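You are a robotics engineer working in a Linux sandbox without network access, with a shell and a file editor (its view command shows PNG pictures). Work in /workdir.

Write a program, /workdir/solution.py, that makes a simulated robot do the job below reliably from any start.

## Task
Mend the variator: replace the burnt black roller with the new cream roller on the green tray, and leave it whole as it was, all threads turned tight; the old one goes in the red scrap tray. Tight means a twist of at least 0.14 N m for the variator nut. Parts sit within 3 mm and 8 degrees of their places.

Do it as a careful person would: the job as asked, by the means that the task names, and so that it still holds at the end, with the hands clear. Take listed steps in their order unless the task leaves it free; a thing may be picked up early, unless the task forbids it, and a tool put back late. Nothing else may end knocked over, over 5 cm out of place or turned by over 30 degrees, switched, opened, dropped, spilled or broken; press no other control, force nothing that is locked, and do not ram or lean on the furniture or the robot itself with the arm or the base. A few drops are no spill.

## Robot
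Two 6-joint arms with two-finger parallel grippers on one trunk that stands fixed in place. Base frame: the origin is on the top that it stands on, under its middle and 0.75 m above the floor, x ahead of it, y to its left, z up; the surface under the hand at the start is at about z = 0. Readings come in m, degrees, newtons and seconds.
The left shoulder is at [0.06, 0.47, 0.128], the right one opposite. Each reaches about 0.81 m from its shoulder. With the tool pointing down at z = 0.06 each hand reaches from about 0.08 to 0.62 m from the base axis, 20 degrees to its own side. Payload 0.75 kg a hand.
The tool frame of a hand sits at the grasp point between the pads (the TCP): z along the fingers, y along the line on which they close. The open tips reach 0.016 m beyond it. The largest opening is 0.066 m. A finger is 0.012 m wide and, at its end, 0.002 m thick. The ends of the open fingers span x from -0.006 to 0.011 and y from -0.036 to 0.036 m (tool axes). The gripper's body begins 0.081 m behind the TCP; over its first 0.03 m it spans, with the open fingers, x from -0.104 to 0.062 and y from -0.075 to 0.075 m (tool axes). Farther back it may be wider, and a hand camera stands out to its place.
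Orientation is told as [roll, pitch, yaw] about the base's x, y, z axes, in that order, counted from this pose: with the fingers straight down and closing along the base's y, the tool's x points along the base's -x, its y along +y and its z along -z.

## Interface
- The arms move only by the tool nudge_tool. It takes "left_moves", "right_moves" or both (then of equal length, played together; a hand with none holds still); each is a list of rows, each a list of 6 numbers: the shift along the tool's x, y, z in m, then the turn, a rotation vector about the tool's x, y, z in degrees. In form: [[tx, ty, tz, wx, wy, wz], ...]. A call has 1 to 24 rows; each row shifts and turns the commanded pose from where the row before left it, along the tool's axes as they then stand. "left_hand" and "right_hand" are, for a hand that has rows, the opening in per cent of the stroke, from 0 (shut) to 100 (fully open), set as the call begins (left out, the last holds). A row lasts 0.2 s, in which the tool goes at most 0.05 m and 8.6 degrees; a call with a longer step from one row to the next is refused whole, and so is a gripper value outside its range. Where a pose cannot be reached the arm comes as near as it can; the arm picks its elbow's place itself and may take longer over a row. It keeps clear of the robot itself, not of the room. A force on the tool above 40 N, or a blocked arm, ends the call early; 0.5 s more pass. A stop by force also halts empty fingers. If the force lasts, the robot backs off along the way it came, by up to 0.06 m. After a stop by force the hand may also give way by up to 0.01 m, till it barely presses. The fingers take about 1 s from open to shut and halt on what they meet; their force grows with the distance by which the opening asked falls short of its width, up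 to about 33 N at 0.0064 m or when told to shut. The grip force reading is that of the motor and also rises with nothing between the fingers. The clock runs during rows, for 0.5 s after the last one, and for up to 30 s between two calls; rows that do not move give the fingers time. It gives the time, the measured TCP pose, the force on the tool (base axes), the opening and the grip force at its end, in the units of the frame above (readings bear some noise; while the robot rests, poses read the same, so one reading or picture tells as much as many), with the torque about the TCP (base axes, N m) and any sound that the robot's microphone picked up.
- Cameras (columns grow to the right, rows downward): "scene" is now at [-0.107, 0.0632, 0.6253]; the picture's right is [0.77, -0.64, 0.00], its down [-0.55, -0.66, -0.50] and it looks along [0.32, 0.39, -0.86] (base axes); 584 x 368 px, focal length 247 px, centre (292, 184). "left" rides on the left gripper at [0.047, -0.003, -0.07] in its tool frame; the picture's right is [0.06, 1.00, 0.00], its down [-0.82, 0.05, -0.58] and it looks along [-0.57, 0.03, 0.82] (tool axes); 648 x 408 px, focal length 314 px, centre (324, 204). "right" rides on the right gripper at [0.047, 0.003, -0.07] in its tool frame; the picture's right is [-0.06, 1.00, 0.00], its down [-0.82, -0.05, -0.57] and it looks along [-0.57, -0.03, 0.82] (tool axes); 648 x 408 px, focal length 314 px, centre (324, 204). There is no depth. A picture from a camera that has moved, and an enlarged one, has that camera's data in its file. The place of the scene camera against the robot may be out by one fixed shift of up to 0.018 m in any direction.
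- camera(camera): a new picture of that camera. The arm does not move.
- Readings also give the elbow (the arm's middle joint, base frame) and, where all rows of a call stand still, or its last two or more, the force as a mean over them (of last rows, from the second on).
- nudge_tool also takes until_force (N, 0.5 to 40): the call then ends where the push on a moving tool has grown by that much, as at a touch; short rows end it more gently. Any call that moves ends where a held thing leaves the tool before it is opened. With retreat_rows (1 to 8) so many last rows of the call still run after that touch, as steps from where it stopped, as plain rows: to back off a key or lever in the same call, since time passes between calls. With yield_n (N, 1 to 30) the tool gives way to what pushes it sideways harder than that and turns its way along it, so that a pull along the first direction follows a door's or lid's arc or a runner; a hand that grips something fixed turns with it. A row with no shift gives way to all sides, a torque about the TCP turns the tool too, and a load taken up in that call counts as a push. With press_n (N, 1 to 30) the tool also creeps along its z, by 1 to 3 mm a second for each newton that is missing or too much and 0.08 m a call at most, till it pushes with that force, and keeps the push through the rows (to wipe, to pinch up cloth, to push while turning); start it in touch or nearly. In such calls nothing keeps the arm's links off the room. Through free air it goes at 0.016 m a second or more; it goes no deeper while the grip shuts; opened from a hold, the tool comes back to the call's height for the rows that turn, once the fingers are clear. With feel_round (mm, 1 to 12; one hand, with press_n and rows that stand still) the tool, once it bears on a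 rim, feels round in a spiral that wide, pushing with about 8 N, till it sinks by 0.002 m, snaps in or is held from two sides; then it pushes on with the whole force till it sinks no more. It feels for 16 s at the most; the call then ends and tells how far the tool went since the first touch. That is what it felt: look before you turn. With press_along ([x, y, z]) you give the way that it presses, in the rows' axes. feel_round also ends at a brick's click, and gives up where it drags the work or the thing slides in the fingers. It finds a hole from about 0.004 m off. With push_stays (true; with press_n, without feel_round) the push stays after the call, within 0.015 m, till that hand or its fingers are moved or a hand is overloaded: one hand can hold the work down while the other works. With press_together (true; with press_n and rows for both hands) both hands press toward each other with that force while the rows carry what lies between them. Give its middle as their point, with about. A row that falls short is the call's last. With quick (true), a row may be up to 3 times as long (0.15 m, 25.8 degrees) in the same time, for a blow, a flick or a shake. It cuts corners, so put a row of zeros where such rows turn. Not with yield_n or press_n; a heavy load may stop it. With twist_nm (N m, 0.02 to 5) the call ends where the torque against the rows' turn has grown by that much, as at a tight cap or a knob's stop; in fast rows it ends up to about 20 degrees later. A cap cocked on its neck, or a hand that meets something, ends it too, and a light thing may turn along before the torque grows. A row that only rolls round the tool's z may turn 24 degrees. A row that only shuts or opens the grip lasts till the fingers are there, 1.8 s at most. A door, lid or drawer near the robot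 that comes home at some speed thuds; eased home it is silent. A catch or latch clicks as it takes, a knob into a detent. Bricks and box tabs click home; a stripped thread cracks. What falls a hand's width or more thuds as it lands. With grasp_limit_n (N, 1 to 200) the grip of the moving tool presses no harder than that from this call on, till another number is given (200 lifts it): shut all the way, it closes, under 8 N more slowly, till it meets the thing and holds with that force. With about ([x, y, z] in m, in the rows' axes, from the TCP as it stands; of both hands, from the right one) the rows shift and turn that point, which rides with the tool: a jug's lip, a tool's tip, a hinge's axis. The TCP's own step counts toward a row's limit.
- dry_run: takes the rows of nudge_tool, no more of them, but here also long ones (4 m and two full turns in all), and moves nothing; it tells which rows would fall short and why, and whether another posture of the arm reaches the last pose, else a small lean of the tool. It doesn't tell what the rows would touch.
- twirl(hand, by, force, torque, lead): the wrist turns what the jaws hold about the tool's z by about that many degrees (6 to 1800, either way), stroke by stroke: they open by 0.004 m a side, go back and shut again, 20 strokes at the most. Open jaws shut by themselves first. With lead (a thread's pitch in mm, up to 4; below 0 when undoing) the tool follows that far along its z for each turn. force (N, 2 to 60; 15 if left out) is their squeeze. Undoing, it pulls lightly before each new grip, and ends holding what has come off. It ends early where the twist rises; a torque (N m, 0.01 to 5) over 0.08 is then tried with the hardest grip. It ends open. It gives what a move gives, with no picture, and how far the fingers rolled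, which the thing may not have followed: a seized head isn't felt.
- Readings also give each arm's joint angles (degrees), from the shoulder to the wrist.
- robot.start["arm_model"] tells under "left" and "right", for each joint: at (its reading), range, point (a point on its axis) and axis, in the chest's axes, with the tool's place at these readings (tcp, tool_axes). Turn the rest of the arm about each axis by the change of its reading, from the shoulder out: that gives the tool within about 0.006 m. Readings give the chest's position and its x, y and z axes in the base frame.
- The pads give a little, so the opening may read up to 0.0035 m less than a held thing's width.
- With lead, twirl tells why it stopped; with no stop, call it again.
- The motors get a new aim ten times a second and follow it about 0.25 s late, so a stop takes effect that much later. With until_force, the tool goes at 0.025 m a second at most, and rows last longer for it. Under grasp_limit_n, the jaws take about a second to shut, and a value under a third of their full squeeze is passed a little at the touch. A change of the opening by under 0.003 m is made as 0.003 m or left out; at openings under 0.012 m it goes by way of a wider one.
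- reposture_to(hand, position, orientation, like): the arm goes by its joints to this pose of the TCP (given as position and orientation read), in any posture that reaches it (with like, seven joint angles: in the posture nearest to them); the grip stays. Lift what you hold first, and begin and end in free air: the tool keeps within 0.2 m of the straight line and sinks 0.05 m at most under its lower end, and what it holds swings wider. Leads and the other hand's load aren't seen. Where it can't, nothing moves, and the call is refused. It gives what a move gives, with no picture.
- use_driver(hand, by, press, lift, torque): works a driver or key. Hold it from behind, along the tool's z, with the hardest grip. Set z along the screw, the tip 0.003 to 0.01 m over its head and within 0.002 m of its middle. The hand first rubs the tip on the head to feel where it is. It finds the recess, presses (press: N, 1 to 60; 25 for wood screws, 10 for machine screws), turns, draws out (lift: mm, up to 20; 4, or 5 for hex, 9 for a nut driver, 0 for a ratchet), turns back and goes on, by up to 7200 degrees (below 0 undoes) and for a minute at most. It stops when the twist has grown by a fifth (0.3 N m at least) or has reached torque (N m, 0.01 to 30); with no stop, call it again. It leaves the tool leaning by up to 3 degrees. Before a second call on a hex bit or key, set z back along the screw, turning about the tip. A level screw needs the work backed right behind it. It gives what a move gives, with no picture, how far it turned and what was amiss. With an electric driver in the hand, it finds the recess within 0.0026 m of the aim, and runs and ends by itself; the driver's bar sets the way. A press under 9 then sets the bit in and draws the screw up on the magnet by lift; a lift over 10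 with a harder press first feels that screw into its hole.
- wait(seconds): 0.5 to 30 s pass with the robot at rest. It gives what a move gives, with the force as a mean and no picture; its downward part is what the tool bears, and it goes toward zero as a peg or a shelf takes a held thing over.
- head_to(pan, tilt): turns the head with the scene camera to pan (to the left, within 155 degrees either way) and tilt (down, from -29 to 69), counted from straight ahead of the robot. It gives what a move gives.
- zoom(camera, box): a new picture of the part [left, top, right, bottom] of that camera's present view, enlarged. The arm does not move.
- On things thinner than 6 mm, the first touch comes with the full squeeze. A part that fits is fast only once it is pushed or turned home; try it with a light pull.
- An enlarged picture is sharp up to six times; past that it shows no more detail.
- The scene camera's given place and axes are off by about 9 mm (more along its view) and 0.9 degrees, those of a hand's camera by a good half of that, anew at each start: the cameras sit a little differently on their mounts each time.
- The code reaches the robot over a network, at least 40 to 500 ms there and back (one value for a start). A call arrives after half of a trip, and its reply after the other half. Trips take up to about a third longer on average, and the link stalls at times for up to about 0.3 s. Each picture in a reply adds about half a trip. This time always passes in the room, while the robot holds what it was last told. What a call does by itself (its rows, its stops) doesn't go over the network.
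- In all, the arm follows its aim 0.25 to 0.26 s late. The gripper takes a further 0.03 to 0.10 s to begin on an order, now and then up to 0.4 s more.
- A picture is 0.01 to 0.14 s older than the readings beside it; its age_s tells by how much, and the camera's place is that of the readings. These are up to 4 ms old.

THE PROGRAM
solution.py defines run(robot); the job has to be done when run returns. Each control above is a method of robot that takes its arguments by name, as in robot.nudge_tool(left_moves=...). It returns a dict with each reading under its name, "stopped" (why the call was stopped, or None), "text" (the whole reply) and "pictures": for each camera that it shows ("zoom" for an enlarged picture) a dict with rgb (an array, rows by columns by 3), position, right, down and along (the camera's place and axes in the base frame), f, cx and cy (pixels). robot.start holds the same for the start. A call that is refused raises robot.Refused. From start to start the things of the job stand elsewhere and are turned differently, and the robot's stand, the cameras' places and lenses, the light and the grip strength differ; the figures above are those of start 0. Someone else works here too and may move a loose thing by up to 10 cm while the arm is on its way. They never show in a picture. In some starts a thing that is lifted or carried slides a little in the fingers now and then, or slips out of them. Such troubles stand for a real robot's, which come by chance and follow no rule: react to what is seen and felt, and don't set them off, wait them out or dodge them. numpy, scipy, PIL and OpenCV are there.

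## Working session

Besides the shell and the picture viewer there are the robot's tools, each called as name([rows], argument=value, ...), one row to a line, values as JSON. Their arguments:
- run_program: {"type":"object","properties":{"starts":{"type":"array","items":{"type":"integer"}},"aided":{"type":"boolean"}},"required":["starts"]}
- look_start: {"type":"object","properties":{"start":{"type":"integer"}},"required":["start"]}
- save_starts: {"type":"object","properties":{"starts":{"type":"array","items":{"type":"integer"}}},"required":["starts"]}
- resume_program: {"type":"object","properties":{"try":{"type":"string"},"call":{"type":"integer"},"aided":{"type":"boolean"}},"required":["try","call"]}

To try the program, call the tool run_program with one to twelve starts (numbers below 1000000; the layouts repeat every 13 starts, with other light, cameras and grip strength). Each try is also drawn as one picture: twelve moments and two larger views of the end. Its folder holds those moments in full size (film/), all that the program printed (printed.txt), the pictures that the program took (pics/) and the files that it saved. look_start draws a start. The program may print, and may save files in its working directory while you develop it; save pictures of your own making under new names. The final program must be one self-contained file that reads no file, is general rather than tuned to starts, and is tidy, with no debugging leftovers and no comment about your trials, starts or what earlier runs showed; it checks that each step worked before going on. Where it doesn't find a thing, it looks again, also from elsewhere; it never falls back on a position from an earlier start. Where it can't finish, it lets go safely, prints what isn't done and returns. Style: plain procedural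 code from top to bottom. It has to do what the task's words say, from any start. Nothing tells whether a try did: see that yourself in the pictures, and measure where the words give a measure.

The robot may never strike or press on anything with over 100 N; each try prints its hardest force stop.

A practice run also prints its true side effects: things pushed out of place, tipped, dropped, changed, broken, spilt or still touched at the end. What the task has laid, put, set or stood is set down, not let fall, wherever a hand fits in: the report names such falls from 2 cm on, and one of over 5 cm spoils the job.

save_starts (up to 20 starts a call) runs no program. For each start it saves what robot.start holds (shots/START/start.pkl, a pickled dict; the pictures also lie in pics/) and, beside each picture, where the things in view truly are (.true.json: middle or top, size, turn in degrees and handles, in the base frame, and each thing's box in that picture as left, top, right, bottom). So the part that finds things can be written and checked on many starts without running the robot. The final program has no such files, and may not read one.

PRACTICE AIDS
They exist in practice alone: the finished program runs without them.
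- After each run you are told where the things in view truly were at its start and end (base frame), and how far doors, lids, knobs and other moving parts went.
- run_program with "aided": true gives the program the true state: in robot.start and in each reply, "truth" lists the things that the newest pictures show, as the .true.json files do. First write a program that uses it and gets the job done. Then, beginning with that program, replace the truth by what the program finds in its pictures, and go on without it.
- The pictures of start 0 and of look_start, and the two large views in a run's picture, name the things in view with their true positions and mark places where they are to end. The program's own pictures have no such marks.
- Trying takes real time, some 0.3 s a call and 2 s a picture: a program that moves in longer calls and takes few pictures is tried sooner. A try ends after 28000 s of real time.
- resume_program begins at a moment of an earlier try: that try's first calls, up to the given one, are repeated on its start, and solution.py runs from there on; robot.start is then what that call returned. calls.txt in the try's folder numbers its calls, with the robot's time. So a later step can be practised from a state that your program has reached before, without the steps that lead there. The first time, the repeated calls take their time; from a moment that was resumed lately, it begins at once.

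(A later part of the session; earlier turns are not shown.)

```bash
cd /workdir && wc -l dev/*.py | tail -30 && cat dev/final.sh dev/mk.sh && cat dev/a_head.py dev/b_geom.py
```

```text
    63 dev/t2.py
    20 dev/t20.py
    13 dev/t21.py
    17 dev/t22.py
     9 dev/t23.py
    18 dev/t24.py
    60 dev/t3.py
    14 dev/t4.py
    18 dev/t5.py
    40 dev/t6.py
    19 dev/t7.py
    20 dev/t8.py
    13 dev/t9.py
    14 dev/tro.py
    18 dev/util.py
    82 dev/vis.py
    26 dev/x0.py
    55 dev/x1.py
    29 dev/x10.py
    13 dev/x11.py
    25 dev/x2.py
    44 dev/x3.py
    27 dev/x4.py
    23 dev/x5.py
    19 dev/x6.py
    29 dev/x7.py
    14 dev/x8.py
    38 dev/x9.py
    22 dev/z_dev.py
  3587 total
#!/bin/bash
# builds the clean program
cd /workdir/dev; cat a_head.py b_geom.py c_arm.py d_shapes.py e_find.py f_job.py h_run.py i_final.py | grep -v '#D$' > /tmp/clean.py
python - <<'PY'
import re, ast
s=open('/tmp/clean.py').read()
s=re.sub(r'\n*\n(# -{20,}[^\n]*\n)', r'\n\n\n\1', s)
s=re.sub(r'\n+\n(def run)', r'\n\n\n\1', s)
s=re.sub(r'\n{4,}', '\n\n\n', s).replace('Rotation\n\n\n# ---','Rotation\n\n# ---').rstrip('\n')+'\n'
ast.parse(s); open('/workdir/solution.py','w').write(s)
print(s.count('\n'),'lines; longest',max(map(len,s.split('\n'))))
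PY
#!/bin/bash
cd /workdir; python dev/mk.py a_head b_geom c_arm d_shapes e_find f_job h_run dbg z_dev "$@" && python -c "import ast;ast.parse(open('solution.py').read())"
"""Mends the variator with the left arm: nut, collar and ramp plate come off, the burnt roller is
exchanged for the new one, and the stack goes back on and is screwed tight."""
import math

import cv2
import numpy as np
from scipy.spatial.transform import Rotation

# ---------------------------------------------------------------- sizes (m)

SHOULDER = np.array([0.06, 0.47])
POINT_DOWN = np.diag([-1.0, 1.0, -1.0])
UP = np.array([0.0, 0.0, 1.0])
TIP = 0.016                    # fingertips beyond the TCP
PAD = 0.0035                   # middle of the fingertips along the tool's x
STROKE = 0.066
# Corners of a finger's outline in the tool frame, y counted from its inner face.
FINGER = np.array([[0.00854, 0.00016, 0.01599], [-0.00144, -0.00016, 0.01506],
                   [0.01527, 0.01747, -0.02003], [-0.02376, 0.00610, -0.04492]])
TOUCH = 5.0                    # upward force (N) that is more than the joints' friction
GIVE = 0.0022                  # how far the hand can rise while it holds a part that is fast
CLEAR = 0.135                  # TCP height at which a held part passes over the variator

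SHAFT_TOP, SHOULDER_TOP, PITCH = 0.089, 0.0715, 0.00175
NUT_FREE = 0.0842              # height of the nut's foot at which it leaves the thread
TIGHT = 0.26                   # twist (N m) read at the wrist, friction included
POCKET_RING, POCKET_FLOOR, WALL_TOP = 0.036, 0.030, 0.040
SEAT = {'plate': 0.050, 'collar': 0.064, 'nut': 0.0735}
TRAY_FLOOR, CHAMFER = 0.004, 0.0008
BACK = 0.42                    # x beyond which tall clutter stands on the bench
FRONT = np.array([0.03, 0.19])   # near here the hand has room to lean out toward the bench's front edge
BENCH_MIDDLE, BENCH_REACH = np.array([0.25, 0.25, 0.0]), 0.28     # the part of the bench that is searched

S = {}                         # what is known of the robot and the job during a run


class Trouble(Exception):
    """A step did not work."""

# ---------------------------------------------------------------- geometry

def pose(R=np.eye(3), t=(0, 0, 0)):
    M = np.eye(4)
    M[:3, :3], M[:3, 3] = R, t
    return M


def inverse(M):
    return pose(M[:3, :3].T, -M[:3, :3].T @ M[:3, 3])


def apply(M, P):
    return np.asarray(P) @ M[:3, :3].T + M[:3, 3]


def turn(vector):
    return Rotation.from_rotvec(vector).as_matrix()


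def turn_z(degrees):
    return turn([0, 0, math.radians(degrees)])


def turn_y(degrees):
    return turn([0, math.radians(degrees), 0])


def change(x):
    """The pose for a shift x[:3] and a rotation vector x[3:]."""
    return pose(turn(x[3:6]), x[:3])


def standing(x, y, z=0.0, yaw=0.0):
    return pose(turn_z(yaw), (x, y, z))


def yaw_of(M):
    return math.degrees(math.atan2(M[1, 0], M[0, 0]))


def lean_of(M):
    return math.degrees(math.acos(min(1.0, abs(M[2, 2]))))


def wrap(angle, period=360.0):
    return (angle + period / 2) % period - period / 2


def bearing(p):
    return math.degrees(math.atan2(p[1] - SHOULDER[1], p[0] - SHOULDER[0]))


def between(a, b):
    """The smallest rotation that takes the direction a to b."""
    axis = np.cross(a, b)
    size = np.linalg.norm(axis)
    return turn(axis / (size + 1e-12) * math.atan2(size, np.dot(a, b)))


def ring(radius, z, count, centre=(0, 0), start=0.0, end=360.0):
    """Outline samples, each a point and a tangent."""
    a = np.radians(start + (np.arange(count) + 0.5) / count * (end - start))
    points = np.c_[centre[0] + radius * np.cos(a), centre[1] + radius * np.sin(a), np.full(count, z)]
    return np.stack([points, np.c_[-np.sin(a), np.cos(a), np.zeros(count)]], 1)


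def segment(a, b, count, start=0.0, end=1.0):
    a, b = np.array(a, float), np.array(b, float)
    part = start + (np.arange(count)[:, None] + 0.5) / count * (end - start)
    return np.stack([a + part * (b - a), np.tile((b - a) / np.linalg.norm(b - a), (count, 1))], 1)


def moved(M, outline):
    return np.stack([apply(M, outline[:, 0]), outline[:, 1] @ M[:3, :3].T], 1)


def sixfold(outline):
    return np.concatenate([moved(pose(turn_z(60 * k)), outline) for k in range(6)])


def grid(*axes):
    return np.stack(np.meshgrid(*axes, indexing='ij'), -1).reshape(-1, len(axes))


def span(reach, step):
    return np.arange(-round(reach / step), round(reach / step) + 1) * step


def changes(rows):
    """Poses for rows of x, y, z and yaw in degrees."""
    M = np.tile(np.eye(4), (len(rows), 1, 1))
    M[:, :3, :3] = Rotation.from_euler('z', rows[:, 3:], degrees=True).as_matrix()
    M[:, :3, 3] = rows[:, :3]
    return M


# ---------------------------------------------------------------- outlines in pictures

def pixels(pic, P):
    return pic['f'] * P[..., :2] / np.maximum(P[..., 2:], 1e-3) + (pic['cx'], pic['cy'])


def trace(pic, M, outline):
    """Pixels and pixel normals of an outline at one pose or many poses in the camera frame."""
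    R = np.swapaxes(M[..., :3, :3], -1, -2)
    P = outline[:, 0] @ R + M[..., None, :3, 3]
    uv = pixels(pic, P)
    along = pixels(pic, P + 1e-4 * outline[:, 1] @ R) - uv
    along /= np.linalg.norm(along, axis=-1, keepdims=True) + 1e-12
    return uv, along[..., ::-1] * (1, -1)


def smoothed(pic, blur=0.7):
    if ('smooth', blur) not in pic:
        pic['smooth', blur] = cv2.GaussianBlur(20 * np.sqrt(pic['rgb'].astype(np.float32) + 8), (0, 0), blur)
    return pic['smooth', blur]


def sample(image, uv):
    """An image's values at any array of pixels."""
    count = uv.size // 2
    rows = np.resize((uv - 0.5).astype(np.float32), (count // 512 + 1, 512, 2))
    values = cv2.remap(image, rows, None, cv2.INTER_LINEAR, borderMode=cv2.BORDER_REPLICATE)
    return values.reshape((-1,) + image.shape[2:])[:count].reshape(uv.shape[:-1] + image.shape[2:])


def in_view(pic, uv):
    """Whether pixels lie in the picture and are not covered by the fingers."""
    h, w = pic['rgb'].shape[:2]
    inside = (uv > 3).all(-1) & (uv < (w - 3, h - 3)).all(-1)
    return inside & (sample(pic['covered'], uv) == 0) if 'covered' in pic else inside


def support(pic, poses, outline, blur, straight=0.0):
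    """For each pose, how much of the outline lies along edges of the picture (0 to 1).

    straight takes that share off for edges that all run one way, like the gaps between planks."""
    image = smoothed(pic, blur)
    gx, gy = (cv2.Sobel(image, cv2.CV_32F, a, 1 - a) * (0.3 * blur) for a in (1, 0))
    tensor = np.dstack([(gx * gx - gy * gy).sum(2), 2 * (gx * gy).sum(2), (gx * gx + gy * gy).sum(2)])
    scores = []
    for first in range(0, len(poses), 1000):
        uv, n = trace(pic, poses[first:first + 1000], outline)
        t = sample(tensor, uv)
        way = (n[..., 0] + 1j * n[..., 1]) ** 2
        aligned = t[..., 0] * way.real + t[..., 1] * way.imag
        across, along = (np.sqrt(np.maximum(t[..., 2] + sign * aligned, 0) / 2) for sign in (1, -1))
        edge = np.maximum(across - 1.5 * along, 0)
        seen = in_view(pic, uv)
        votes = edge / (edge + 12) * seen
        scores.append((votes.sum(1) - straight * abs((votes * way).sum(1))) / (seen.sum(1) + 0.15 * len(outline)))
    return np.concatenate(scores)


def best_pose(pic, M, outline, rows, blur):
    """The best supported of the poses that rows of x, y, z and yaw make of M."""
    poses = M @ changes(rows)
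    return poses[support(pic, poses, outline, blur).argmax()]


def edges_near(pic, uv, normal, reach):
    """The likeliest edge along each normal, and a weight for it."""
    s = np.arange(-reach - 1.5, reach + 1.51, 0.5)
    line = uv[:, None] + s[:, None] * normal[:, None]
    side = normal[:, None, ::-1] * (1, -1)
    profile = sum(sample(smoothed(pic), line + k * side) for k in (-1.5, 0, 1.5)) / 3
    slope, s = np.linalg.norm(profile[:, 2:] - profile[:, :-2], axis=2), s[2:-2]
    mid = slope[:, 1:-1]
    merit = (mid >= slope[:, :-2]) & (mid > slope[:, 2:])
    merit = merit * np.minimum(mid, 14 + 0.1 * mid) * np.exp(-(s / reach) ** 2)
    k, i = merit.argmax(1), np.arange(len(uv))
    a, b, c = slope[i, k], slope[i, k + 1], slope[i, k + 2]
    offset = s[k] + np.clip(0.25 * (a - c) / np.minimum(a - 2 * b + c, -1e-6), -0.5, 0.5)
    weight = np.clip((b - 2.5) / 6, 0, 1) * (merit.max(1) > 0) * in_view(pic, uv)
    return uv + offset[:, None] * normal, weight


def refine(views, M, freedom, reaches, pivot=(0, 0, 0)):
    """Fits a pose (in the camera frame) to the edges of views, each a picture and an outline.

    freedom tells how far each shift (m) and turn (degrees) about the pivot may be off.
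    Returns the pose and the share of the visible outline that lies on an edge."""
    freedom = np.r_[freedom[:3], np.radians(freedom[3:])]
    before, after, x = M @ pose(t=pivot), pose(t=-np.array(pivot)), np.zeros(6)
    for reach in reaches:
        found, seen = [], 0
        for pic, outline in views:
            uv, normal = trace(pic, M, outline)
            found.append((pic, outline[:, 0], normal, *edges_near(pic, uv, normal, reach)))
            seen += in_view(pic, uv).sum()

        def misses(x):
            shifted = before @ change(x * freedom) @ after
            return np.concatenate([((pixels(pic, apply(shifted, P)) - q) * n).sum(1) for pic, P, n, q, _ in found])

        weight, width = np.concatenate([f[4] for f in found]), max(0.5, reach / 4)
        for _ in range(5):
            miss = misses(x)
            slopes = np.stack([(misses(x + d) - miss) * 100 for d in np.eye(6) / 100], 1)
            w = weight / (1 + (miss / width) ** 2) / (3 * width) ** 2
            x = x - np.linalg.solve(slopes.T @ (slopes * w[:, None]) + np.eye(6), slopes.T @ (miss * w) + x)
        M = before @ change(x * freedom) @ after
    return M, float((weight * (np.abs(misses(x)) < 0.9)).sum() / (seen + 10))
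```

```bash
cd /workdir && cat dev/c_arm.py dev/d_shapes.py
```

```text
# ---------------------------------------------------------------- the arm

def note(reply):
    S['reply'] = reply
    R = Rotation.from_euler('xyz', reply['left_orientation'], degrees=True).as_matrix() @ POINT_DOWN
    S['read'], S['width'] = pose(R, reply['left_position']), reply['left_gripper_width']
    return reply


def lean_error(p):
    """The rotation from the read to the true hand; it swings round with the shoulder."""
    return turn_z(bearing(p)) @ S['error'] @ turn_z(-bearing(p))


def corrected(read):
    return pose(lean_error(read[:3, 3]) @ read[:3, :3], read[:3, 3] + S['rise'] * UP)


def hand():
    return corrected(S['read'])


def here():
    return hand()[:3, 3]


def hand_yaw():
    return yaw_of(hand() @ pose(POINT_DOWN))


def attitude(yaw, pitch):
    """The hand's rotation. A pitch below zero leans it toward its camera."""
    return turn_z(yaw) @ turn_y(pitch) @ POINT_DOWN


def command(p, yaw, pitch):
    """The pose to command for the hand to be at a true place and attitude."""
    return pose(lean_error(p).T @ attitude(yaw, pitch), p - S['rise'] * UP)


def play(poses, **options):
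    """Sends the hand through commanded poses; False if the robot stopped on the way."""
    for first in range(0, len(poses), 24):
        rows, path = [], [S['aim']] + poses[first:first + 24]
        for a, b in zip(path, path[1:]):
            step = inverse(a) @ b
            rows.append([*step[:3, 3].tolist(), *Rotation.from_matrix(step[:3, :3]).as_rotvec(True).tolist()])
        S['aim'] = path[-1]
        reply = note(S['robot'].nudge_tool(left_moves=rows, **options))
        if reply['stopped'] or 'out of reach' in reply['text']:
            log(S['reply'])  #D
            return False
    return True


def command_afresh():
    """Gives the command as an absolute pose, since a stop shifts it by an unknown amount."""
    S['aim'] = command(S['goal'], S['yaw'], S['pitch'])
    angles = Rotation.from_matrix(S['aim'][:3, :3] @ POINT_DOWN).as_euler('xyz', degrees=True)
    note(S['robot'].reposture_to(hand='left', position=S['aim'][:3, 3].tolist(), orientation=angles.tolist(),
                                 like=S['reply']['left_joint angles']))
    say('  AFRESH')  #D


def move(p=None, yaw=None, pitch=None, step=0.03, spin=8.0, rest=0, opening=None, heights=None, **options):
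    """Moves the command along a straight line, or over it at the heights that a function gives; False if stopped.

    The yaw counts on past a full turn."""
    old, height = np.r_[S['goal'], S['yaw'], S['pitch']], here()[2]
    new = np.r_[old[:3] if p is None else p, old[3] if yaw is None else yaw, old[4] if pitch is None else pitch]
    if opening is not None:
        options['left_hand'] = float(np.clip(100 * opening / STROKE, 0, 100))
    way = np.linspace(old, new, 100)
    if heights:
        way[1:-1, 2] = [heights(point[:3]) for point in way[1:-1]]
    pieces = np.diff(way, axis=0)
    rows = np.maximum(np.linalg.norm(pieces[:, :3], axis=1) / step, np.linalg.norm(pieces[:, 3:], axis=1) / spin)
    rows = np.r_[0, np.cumsum(rows)]
    marks = np.linspace(0, rows[-1], max(1, math.ceil(rows[-1] - 1e-6)) + 1)
    way = np.stack([np.interp(marks, rows, column) for column in way.T], 1)
    poses = [command(point[:3], *point[3:]) for point in way]
    behind = Rotation.from_matrix(S['aim'][:3, :3].T @ poses[0][:3, :3]).magnitude() > 0.002
    done = play(poses[0 if behind or spin > 8 else 1:] + poses[-1:] * rest, **options)
    if done:
        S['goal'], S['yaw'], S['pitch'] = new[:3], new[3], new[4]
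    else:
        halfway = (old[3] + new[3]) / 2
        S['goal'], S['yaw'] = here(), halfway + wrap(hand_yaw() - halfway)
        S['pitch'] = np.clip(math.degrees(math.asin(hand()[2, 0])), *sorted((old[4], new[4])))
        command_afresh()
    if abs(new[2] - old[2]) > 1e-6:
        S['sinking'] = done and not heights and here()[2] < height - 0.0005
    log(S['reply'])  #D
    check_hold()
    return done


def lose(name, last_pose):
    S['lost'][name] = last_pose
    S['loose'].pop(name, None)


def check_hold():
    name = S['held']
    if name and S['width'] < shape_of(name)['width'] - 0.006:
        S['held'] = None
        lose(name, held_pose())
        raise Trouble(f'the {name} slipped out of the fingers')


def roll(yaw, spin=22.0, **options):
    return move(yaw=yaw, spin=spin, **options)


def wrist_yaw(p, yaw, period=360.0, near=None):
    """Of the yaws that are alike, the one that the wrist can take at p and that is nearest to another."""
    near = S['yaw'] + bearing(p) - bearing(here()) if near is None else near
    choices = bearing(p) + wrap(yaw - bearing(p), period) + period * np.arange(-6, 7)
    choices = choices[np.abs(choices - bearing(p)) <= max(160, period / 2)]
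    return choices[np.abs(choices - near).argmin()]


def roomy_yaw(p):
    """The yaw at p that keeps the gripper's bulky side off the arm's foot and the clutter at the back."""
    return bearing(p) + (0 if p[0] < BACK - 0.11 else np.clip(wrap(180 - bearing(p)), -160, 160))


def travel(p, yaw=None, opening=None):
    """Goes to p at a height that clears the variator."""
    p, start = np.array(p, float), S['goal']
    yaw = S['yaw'] + bearing(p) - bearing(start) if yaw is None else yaw
    swing = yaw - S['yaw'] - bearing(p) + bearing(start)
    height, done = max(p[2], CLEAR), True
    if np.linalg.norm(p[:2] - start[:2]) > 0.012 or abs(swing) > 20:
        if start[2] < CLEAR - 0.003:
            done = move((*start[:2], CLEAR))
        if abs(swing) > 80:
            done = done and roll(S['yaw'] + swing - math.copysign(30, swing))
        if height > p[2]:
            done = done and move((*p[:2], height), yaw, opening=opening)
    if not (done and move(p, yaw, opening=opening)):
        raise Trouble('the arm was stopped on its way')


def extra_height(name):
    """How much higher than usual the hand has to be for a part, as it lies."""
    return max(shape_of(name)['tips'] - 0.0125, 0)


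def headroom(p):
    """The TCP height at which the held part clears the shaft, the pulley or what lies on the bench at p."""
    gap = np.linalg.norm(p[:2] - S['variator'][:2, 3]) - (0.056 if S['held'] == 'plate' else 0.01)
    height = np.interp(gap, [0.02, 0.026, 0.08, 0.095], [0.128, 0.09, 0.09, 0.06])
    return height + extra_height(S['held'])


def carry(p, yaw):
    """Takes the held part to above p, no higher than need be, so that it cannot fall far."""
    sag = np.clip(S['goal'][2] - here()[2], 0.007, 0.02)
    if not move((*p[:2], headroom(p) + sag), yaw, step=0.02, heights=lambda point: headroom(point) + sag):
        raise Trouble('the arm was stopped on its way')


def upward_force():
    return S['reply']['left_wrist_force'][2]


def descend(p, steer=True, stride=0.02, touch=TOUCH):
    """Comes down to the height of p in ever shorter steps; False if the hand meets something before.

    The joints have play, so the hand is steered toward p only while it keeps sinking."""
    for _ in range(60):
        miss = p - here()
        if miss[2] > -0.0006:
            return True
        down = min(stride, max(-0.5 * miss[2], min(-miss[2], 0.002)))
        aside = np.clip(0.65 * miss[:2], -0.4 * down, 0.4 * down) * (steer and S['sinking'])
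        top = S['goal'][2] if S['sinking'] else min(S['goal'][2], here()[2] + 0.001)
        goal = (*(S['goal'][:2] + aside), top - down)
        guard = dict(until_force=12) if down > 0.004 else {}
        if not move(goal, step=0.005, **guard) or upward_force() > touch:
            return False
        if S['goal'][2] < here()[2] - 0.025:
            break
    S['goal'] = here()
    command_afresh()
    raise Trouble('the hand does not get down there')


def touch_down(depth, stride=0.0015):
    """Goes on straight down by depth at the most; whether the hand met something."""
    return not descend(here() - depth * UP, False, stride, np.clip(upward_force() + 3, 3, TOUCH))


def go_up(by, force=18):
    return move((*S['goal'][:2], here()[2] + by + 0.006), step=0.005, until_force=force)


def feel_in():
    """Circles under a light push until the held part drops past the edge that it rests on."""
    note(S['robot'].nudge_tool(left_moves=[[0.0] * 6] * 2, press_n=4, feel_round=2.5))
    log(S['reply'])  #D
    S['goal'] = here()
    command_afresh()
    check_hold()


def shut():
    move(opening=0, rest=4)
    return S['width']


def release(by=0.012):
    S['held'] = None
    move(opening=S['width'] + by, rest=3)


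# ---------------------------------------------------------------- the hand camera

NOMINAL_MOUNT = pose(turn([-0.49031, -0.46187, 1.45964]), (0.04732, -0.00287, -0.06993))


def given_camera(pic):
    axes = np.stack([pic['right'], pic['down'], pic['along']], 1)
    return pose(Rotation.from_matrix(axes).as_matrix(), pic['position'])


def finger_corners(width, side):
    return (FINGER + (0, width / 2, 0)) * (1, side, 1)


def finger_outline(width):
    parts = []
    for side in (-1, 1):
        near, far, back, inner = finger_corners(width, side)
        parts += [segment(near, back, 24, 0.03), segment(near, far, 8, 0.2, 0.9), segment(far, inner, 30, 0.03)]
    return np.concatenate(parts)


def cover_fingers(pic):
    covered = np.zeros(pic['rgb'].shape[:2], np.uint8)
    for side in (-1, 1):
        near, far, back, inner = pixels(pic, apply(inverse(S['mount']), finger_corners(pic['width'], side)))
        shape = [near, far, far + 3 * (inner - far), near + 4 * (back - near)]
        cv2.fillPoly(covered, [np.round(shape).astype(np.int32)], 255)
    pic['covered'] = cv2.dilate(covered, np.ones((5, 5), np.uint8))


def photo(centre=None, radius=None):
    """A picture of the hand camera; with a centre and radius in the base frame, enlarged to show that."""
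    if centre is None:
        pic = dict(S['robot'].camera(camera='left')['pictures']['left'])
    else:
        w, h = S['lens']['size']
        P = apply(inverse(hand() @ S['mount']), centre)
        size = np.array([w, h]) * np.clip(2 * radius * S['lens']['f'] / max(P[2], 0.02) / h, 0.25, 1)
        corner = np.clip(pixels(S['lens'], P) - size / 2, 0, (w, h) - size)
        box = [int(round(v)) for v in (*corner, *(corner + size))]
        pic = dict(S['robot'].zoom(camera='left', box=box)['pictures']['zoom'])
    pic['read'], pic['width'] = given_camera(pic) @ inverse(NOMINAL_MOUNT), S['width']
    cover_fingers(pic)
    keep(pic)  #D
    return pic


def camera_of(pic):
    return corrected(pic['read']) @ S['mount']


def fit_mount(pics):
    """Finds where the camera sits on the gripper from the fingers' outlines."""
    views = [({k: v for k, v in pic.items() if k != 'covered'}, finger_outline(pic['width'])) for pic in pics]
    poses = inverse(NOMINAL_MOUNT) @ changes(grid(*[span(0.011, 0.001)] * 3, [0]))
    score = sum(support(pic, poses, outline[::3], 2.0) for pic, outline in views)
    fits = []
    for _ in range(4):
        start = poses[score.argmax()]
        score[np.linalg.norm(poses[:, :3, 3] - start[:3, 3], axis=1) < 0.003] = 0
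        fits.append(refine(views, start, [0.003] * 3 + [0.7] * 3, (5, 4, 3, 2, 2)))
    M, quality = max(fits, key=lambda found: found[1])
    return inverse(M), quality


def level_by(pic, M):
    """Corrects the hand's lean and height by a thing seen at M whose frame stands upright on the bench."""
    seen = camera_of(pic) @ M
    swing = turn_z(bearing(pic['read'][:3, 3]))
    S['error'] = swing.T @ between(seen[:3, 2], UP) @ swing @ S['error']
    shift = -(camera_of(pic) @ M)[2, 3]
    S['rise'] += shift
    S['goal'] = S['goal'] + shift * UP

# ---------------------------------------------------------------- the parts' outlines
# Each is given in the part's own frame (origin at its foot, z up) for an eye at a place in that frame.

def flank(radius, low, high, eye, count=24):
    """The sides of an upright cylinder and the near half of its foot."""
    if math.hypot(eye[0], eye[1]) < 1.1 * radius:
        return np.zeros((0, 2, 3))
    facing = math.degrees(math.atan2(eye[1], eye[0]))
    half = math.degrees(math.acos(radius / math.hypot(eye[0], eye[1])))
    ends = [turn_z(facing + side * half)[:2, 0] * radius for side in (-1, 1)]
    return np.concatenate([ring(radius, low, count // 2, start=facing - half, end=facing + half)] +
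                          [segment((*end, low), (*end, high), count // 6, 0.1, 0.9) for end in ends])


def unhidden(outline, eye, solid):
    """The part of an outline from which the way to the eye is not blocked by a solid."""
    way = eye - outline[:, 0]
    way /= np.linalg.norm(way, axis=1, keepdims=True)
    return outline[~solid(outline[:, None, 0] + way[:, None] * np.arange(0.003, 0.08, 0.002)[:, None]).any(1)]


def nut_top():
    """The hexagon and the bore, at the size that they appear to have in this run's pictures."""
    size = np.median(S['nut sizes'])
    flat = segment((0.011 * size, -0.00635, 0.013), (0.011 * size, 0.00635, 0.013), 8, 0.1, 0.9)
    return np.concatenate([sixfold(flat), ring(0.0064 * size, 0.013, 24)])


def nut_outline(eye):
    return np.concatenate([nut_top(), flank(0.0135, 0.001, 0.002, eye)[:12]])


def collar_outline(eye):
    rings = [ring(0.012, 0.009, 40), ring(0.0097, 0.009, 28), ring(0.0088, 0.008, 28)]
    return np.concatenate(rings + [flank(0.0125, 0.0007, 0.0083, eye)])


def plate_holes():
    return sixfold(ring(0.00475, 0.002, 16, turn_z(30)[:2, 0] * 0.038))


def plate_rings(count):
    """The rim, and the top of the boss."""
    return np.concatenate([ring(0.054, 0.002, count), ring(0.0135, 0.014, 32), ring(0.0097, 0.014, 26)])


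def plate_outline(eye):
    return np.concatenate([plate_rings(66), plate_holes()])


def cylinder(radius, length, middle, eye, face=()):
    """A chamfered cylinder about the z of the pose middle; face gives the radii of rings on its ends."""
    x, y, z = apply(inverse(middle), eye)
    facing, half = math.degrees(math.atan2(y, x)), math.degrees(math.acos(min(1.0, radius / math.hypot(x, y))))
    sides = [turn_z(facing + side * half)[:2, 0] * radius for side in (-1, 1) if half > 45]
    parts = [segment((*side, -0.4 * length), (*side, 0.4 * length), 14) for side in sides]
    inner, outer = (radius - CHAMFER, length / 2), (radius, length / 2 - CHAMFER)
    r, h = outer if abs(z) > math.hypot(x, y) else inner
    near, far = (dict(start=facing + side - 75, end=facing + side + 75) for side in (0, 180))
    for end in (-1, 1):
        if end * z > 0.2 * math.hypot(x, y):
            parts += [ring(inner[0], end * inner[1], 16, **near), ring(r, end * h, 16, **far)]
            parts += [ring(inside, end * length / 2, 24) for inside in face]
        elif sides:
            parts.append(ring(r, end * h, 16, **near))
    return moved(middle, np.concatenate(parts))


def roller_outline(eye):
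    return cylinder(0.01, 0.015, pose(turn([-math.pi / 2, 0, 0]), 0.01 * UP), eye)


def leaning_roller(angle, **shape):
    """The shape of a roller whose axis leans from the vertical toward -x."""
    rise = 0.01 * math.sin(math.radians(angle)) + 0.0075 * math.cos(math.radians(angle))
    middle = pose(turn_y(-angle), rise * UP)
    skin = np.r_[ring(0.0082, 0.0075, 24), ring(0.01, 0, 24 if angle else 0, start=-40, end=40)][:, 0]
    return dict(shape, outline=lambda eye: cylinder(0.01, 0.015, middle, eye, (0.007, 0.0035)), radius=0.014,
                middle=rise, width=0.02, tips=rise - 0.0025, skin=apply(middle, skin))


def collar_on_edge_outline(eye):
    return cylinder(0.0125, 0.009, pose(turn_y(90), 0.0125 * UP), eye)


def upturned_nut_outline(eye):
    return np.concatenate([ring(0.0132, 0.013, 72), ring(0.0067, 0.013, 36)])


def in_nut(P):
    r, z = np.hypot(P[..., 0], P[..., 1]), P[..., 2]
    return (z > 0) & (z < 0.013) & (r < np.where(z < 0.0025, 0.0135, 0.0115))


def fallen_nut(angle, phase):
    """The shape of the nut when it rests on its flange and a flat or a corner, with its top toward x."""
    lying = pose(turn_y(angle) @ turn_z(phase), (-0.0063, 0, 0.0136))
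    corner = segment((0.011, 0.00635, 0.003), (0.011, 0.00635, 0.012), 6)
    flange = np.concatenate([ring(0.0133, 0.0, 40), ring(0.0134, 0.0015, 40), ring(0.0067, 0.0, 24)])

    def outline(eye):
        edges = np.concatenate([nut_top(), sixfold(corner), flange])
        return moved(lying, unhidden(edges, apply(inverse(lying), eye), in_nut))

    return dict(outline=outline, radius=0.016, middle=0.013, period=360, width=0.026, tips=0.009, ahead=PAD,
                pitch=10, tilt=50, lean=3.0, sure=0.43)


def leaning_plate(angle):
    """The shape of the plate when one side of it is propped up; it faces toward x."""
    tilt, rise = min(angle, 25), 0.054 * math.sin(math.radians(angle))
    tips = turn_y(angle) @ UP * (0.005 + 0.006 * math.sin(math.radians(tilt)))
    outline = moved(pose(turn_y(angle), (-tips[0], 0, rise)), plate_rings(90))
    return dict(outline=lambda eye: outline, radius=0.05, middle=rise + 0.009, period=360, width=0.028,
                tips=rise + tips[2], ahead=PAD, pitch=angle - tilt, tilt=tilt, lean=4.0, sure=0.5)


def in_shaft(P):
    r, z = np.hypot(P[..., 0], P[..., 1]), P[..., 2]
    return (r < 0.0065) & (z < SHAFT_TOP) | (r < 0.009) & (z < 0.072)


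def in_open_pulley(P):
    r, z = np.hypot(P[..., 0], P[..., 1]), P[..., 2]
    a = np.radians(wrap(np.degrees(np.arctan2(P[..., 1], P[..., 0])), 60))
    rollers = (np.hypot(r * np.cos(a) - POCKET_RING, z - 0.04) < 0.0105) & (np.abs(r * np.sin(a)) < 0.008)
    return rollers | in_shaft(P) | (r < 0.0125) & (z < 0.047)


def shaft_tip():
    return ring(0.005, SHAFT_TOP, 32)


def open_outline(eye):
    """The variator without its plate: rim, pockets, boss and shaft."""
    walls = [segment((0.0225, -0.008, 0.04), (0.0225, 0.008, 0.04), 6, 0.1, 0.9)]
    for y in (-0.0108, 0.0108):
        walls += [segment((0.024, y, 0.04), (0.0516, y, 0.04), 10, 0.1, 0.9)]
    parts = [sixfold(np.concatenate(walls)), ring(0.056, 0.041, 70), ring(0.0596, 0.041, 90), ring(0.0125, 0.0467, 24)]
    return np.concatenate([unhidden(np.concatenate(parts), eye, in_open_pulley), shaft_tip()])


def closed_outline(eye):
    """The variator with its plate on."""
    plate = np.concatenate([ring(0.054, 0.002, 120), plate_holes()])
    return unhidden(moved(pose(t=SEAT['plate'] * UP), plate), eye, in_shaft)


# radius and middle: the ball that holds the outline; period: the turn after which the part looks the same;
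# width, tips, ahead: how it is gripped (the fingertips' height over its foot, its axis along the tool's x);
# skin: points that show its colour; lean: how far it may lean; sure: the match from which a lost part is found;
# pitch, tilt: to set a fallen part right, the hand leans one way to grip it and the other way to put it down.
SHAPES = {
    'open': dict(outline=open_outline, radius=0.05, middle=0.045, period=60),
    'closed': dict(outline=closed_outline, radius=0.046, middle=0.052, period=60),
    'nut': dict(outline=nut_outline, radius=0.016, middle=0.008, period=60, width=0.022, tips=0.0056, ahead=0.0),
    'collar': dict(outline=collar_outline, radius=0.015, middle=0.005, period=0, width=0.025, tips=0.003, ahead=PAD,
                   skin=ring(0.0108, 0.009, 24)[:, 0]),
    'plate': dict(outline=plate_outline, radius=0.046, middle=0.002, period=60, width=0.028, tips=0.005, ahead=PAD,
                  lean=2.0, sure=0.46),
    'roller': dict(outline=roller_outline, radius=0.014, middle=0.01, period=180, width=0.015, tips=0.0125, ahead=PAD,
                   skin=grid(span(0.004, 0.002), span(0.004, 0.002), [0.0195])),
    'nut upside down': dict(outline=upturned_nut_outline, radius=0.016, middle=0.01, period=0, width=0.026,
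                            tips=0.005, ahead=0.0, pitch=30, tilt=50, sure=0.5),
    'nut on its side': fallen_nut(103, 0), 'nut on a corner': fallen_nut(94, 30),
    'collar on edge': dict(outline=collar_on_edge_outline, radius=0.015, middle=0.0125, period=180, width=0.025,
                           tips=0.009, ahead=PAD, tilt=50, skin=grid(span(0.003, 0.001), span(0.004, 0.002), [0.024])),
    'roller on end': leaning_roller(0, period=0, ahead=0.002, pitch=30, tilt=50),
    'roller steep': leaning_roller(30, period=360, ahead=PAD, tilt=50, lean=10.0, sure=0.48),
    'roller aslant': leaning_roller(45, period=360, ahead=PAD, tilt=45, lean=10.0, sure=0.48),
    'plate askew': leaning_plate(8), 'plate aslant': leaning_plate(16), 'plate steep': leaning_plate(25),
    'plate steeper': leaning_plate(34), 'plate steepest': leaning_plate(43),
}


def kind(name):
    return name.split()[-1]


def shape_of(name):
    """The shape of a part as it lies at present."""
    return SHAPES[S['lies'].get(name, kind(name))]


def fit(pic, name, guess, reach, rise=0.002, swing=30, lean=1.0):
    """A part's pose in the camera frame and the fit's quality. The guess (base frame) may be off by reach
    sideways, by rise in height, by swing degrees in yaw and by lean degrees."""
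    shape, M = shape_of(name), inverse(camera_of(pic)) @ guess
    swing, lean = min(swing, shape['period'] / 2), max(lean, shape.get('lean', 0))
    outline = shape['outline'](inverse(M)[:3, 3])
    scale = pic['f'] / np.linalg.norm(apply(M, shape['middle'] * UP))
    step = max(4 / scale, reach / 10)
    poses = M @ changes(grid(span(reach, step), span(reach, step), span(rise, 2 * step),
                             span(swing, math.degrees(1.5 * step / shape['radius']))))
    score = support(pic, poses, outline[::max(1, len(outline) // 60)], step * scale * 0.6)
    starts, fits = [M], []
    for _ in range(4):
        starts.append(poses[score.argmax()])
        score[np.linalg.norm(poses[:, :3, 3] - starts[-1][:3, 3], axis=1) < 2.5 * step] = 0
    freedom = [2 * step, 2 * step, max(rise, 0.001), lean, lean, 4 if shape['period'] else 0.01]
    for M in starts:
        fits.append(refine([(pic, shape['outline'](inverse(M)[:3, 3]))], M, freedom,
                           (max(7, 1.5 * step * scale), 6, 4, 3, 2, 2), shape['middle'] * UP))
    M, quality = max(fits, key=lambda found: found[1])
    fitted(pic, name, M, quality, guess)  #D
    return M, quality


def upright(name, M):
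    """A part's pose, set level about its middle."""
    middle = shape_of(name)['middle'] * UP
    return standing(*(apply(M, middle) - middle), yaw_of(M))


def picture_of(name, guess, reach):
    return photo(apply(guess, shape_of(name)['middle'] * UP), shape_of(name)['radius'] + reach)
```

```bash
cd /workdir && cat dev/e_find.py
```

```text
# ---------------------------------------------------------------- finding by colour

def tint(colours, channel):
    """How far red (0), green (1) or blue (2) stands out from the other two."""
    colours = colours.astype(np.float32)
    return (colours[..., channel] - np.delete(colours, channel, -1).max(-1)) / (colours.max(-1) + 20)


def is_tray(colours, colour):
    return tint(colours, 0) > 0.36 if colour == 'red' else tint(colours, 1) > 0.1


def from_above(pic, camera, centre, reach, step):
    """A square of the bench: its points, their colours, and whether they are in view."""
    axis = span(reach, step)
    points = (centre + grid(axis, axis, [0])).reshape(len(axis), len(axis), 3)
    uv = pixels(pic, apply(inverse(camera), points))
    return points, sample(pic['rgb'], uv), in_view(pic, uv)


def find_tray(pic, camera, colour, centre, reach):
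    """The pose of the red or the green tray within reach of a place, or None."""
    points, colours, seen = from_above(pic, camera, np.array([*centre[:2], 0.012]), reach + 0.07, 0.002)
    votes = (np.where(is_tray(colours, colour), 1, -1) * seen).astype(np.float32)
    patch, best, tray = grid(span(0.07, 0.002), span(0.07, 0.002), [0]), 0.0, None
    for yaw in range(0, 90, 10):
        size = np.abs(patch @ turn_z(yaw)).max(1).reshape(71, 71)
        kernel = np.select([size < 0.040, size < 0.052], [1.0, -1.0])
        score = cv2.filter2D(votes, -1, kernel / np.abs(kernel).sum(), borderType=cv2.BORDER_CONSTANT)
        if score.max() > best:
            best, tray = score.max(), standing(*points.reshape(-1, 3)[score.argmax(), :2], TRAY_FLOOR, yaw)
    say('  TRAY', colour, '%.2f' % best, tray is not None and mm(tray[:3, 3])); S['score'] = best  #D
    return tray if best > 0.28 else None


def find_stand(pic, camera, yaw):
    """Where the variator stands, told by the near side of its blue foot, or None."""
    spots = grid(span(BENCH_REACH, 0.003), span(BENCH_REACH, 0.003), [0]) + BENCH_MIDDLE
    facing = np.degrees(np.arctan2(camera[1, 3] - spots[:, 1], camera[0, 3] - spots[:, 0]))
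    poses = inverse(camera) @ changes(np.c_[spots, facing])

    def blue(radius, z):
        arc = ring(radius, z, 16, start=-70, end=70)[:, 0]
        uv = pixels(pic, arc @ np.swapaxes(poses[:, :3, :3], 1, 2) + poses[:, None, :3, 3])
        return np.clip(tint(sample(pic['rgb'], uv), 2), 0, 0.2).mean(1)

    score = blue(0.059, 0.013) - blue(0.07, 0.0)
    say('  STAND %.2f' % score.max(), mm(spots[score.argmax()])); S['score'] = score; S['spots'] = spots  #D
    return standing(*spots[score.argmax()], yaw) if score.max() > 0.065 else None
```

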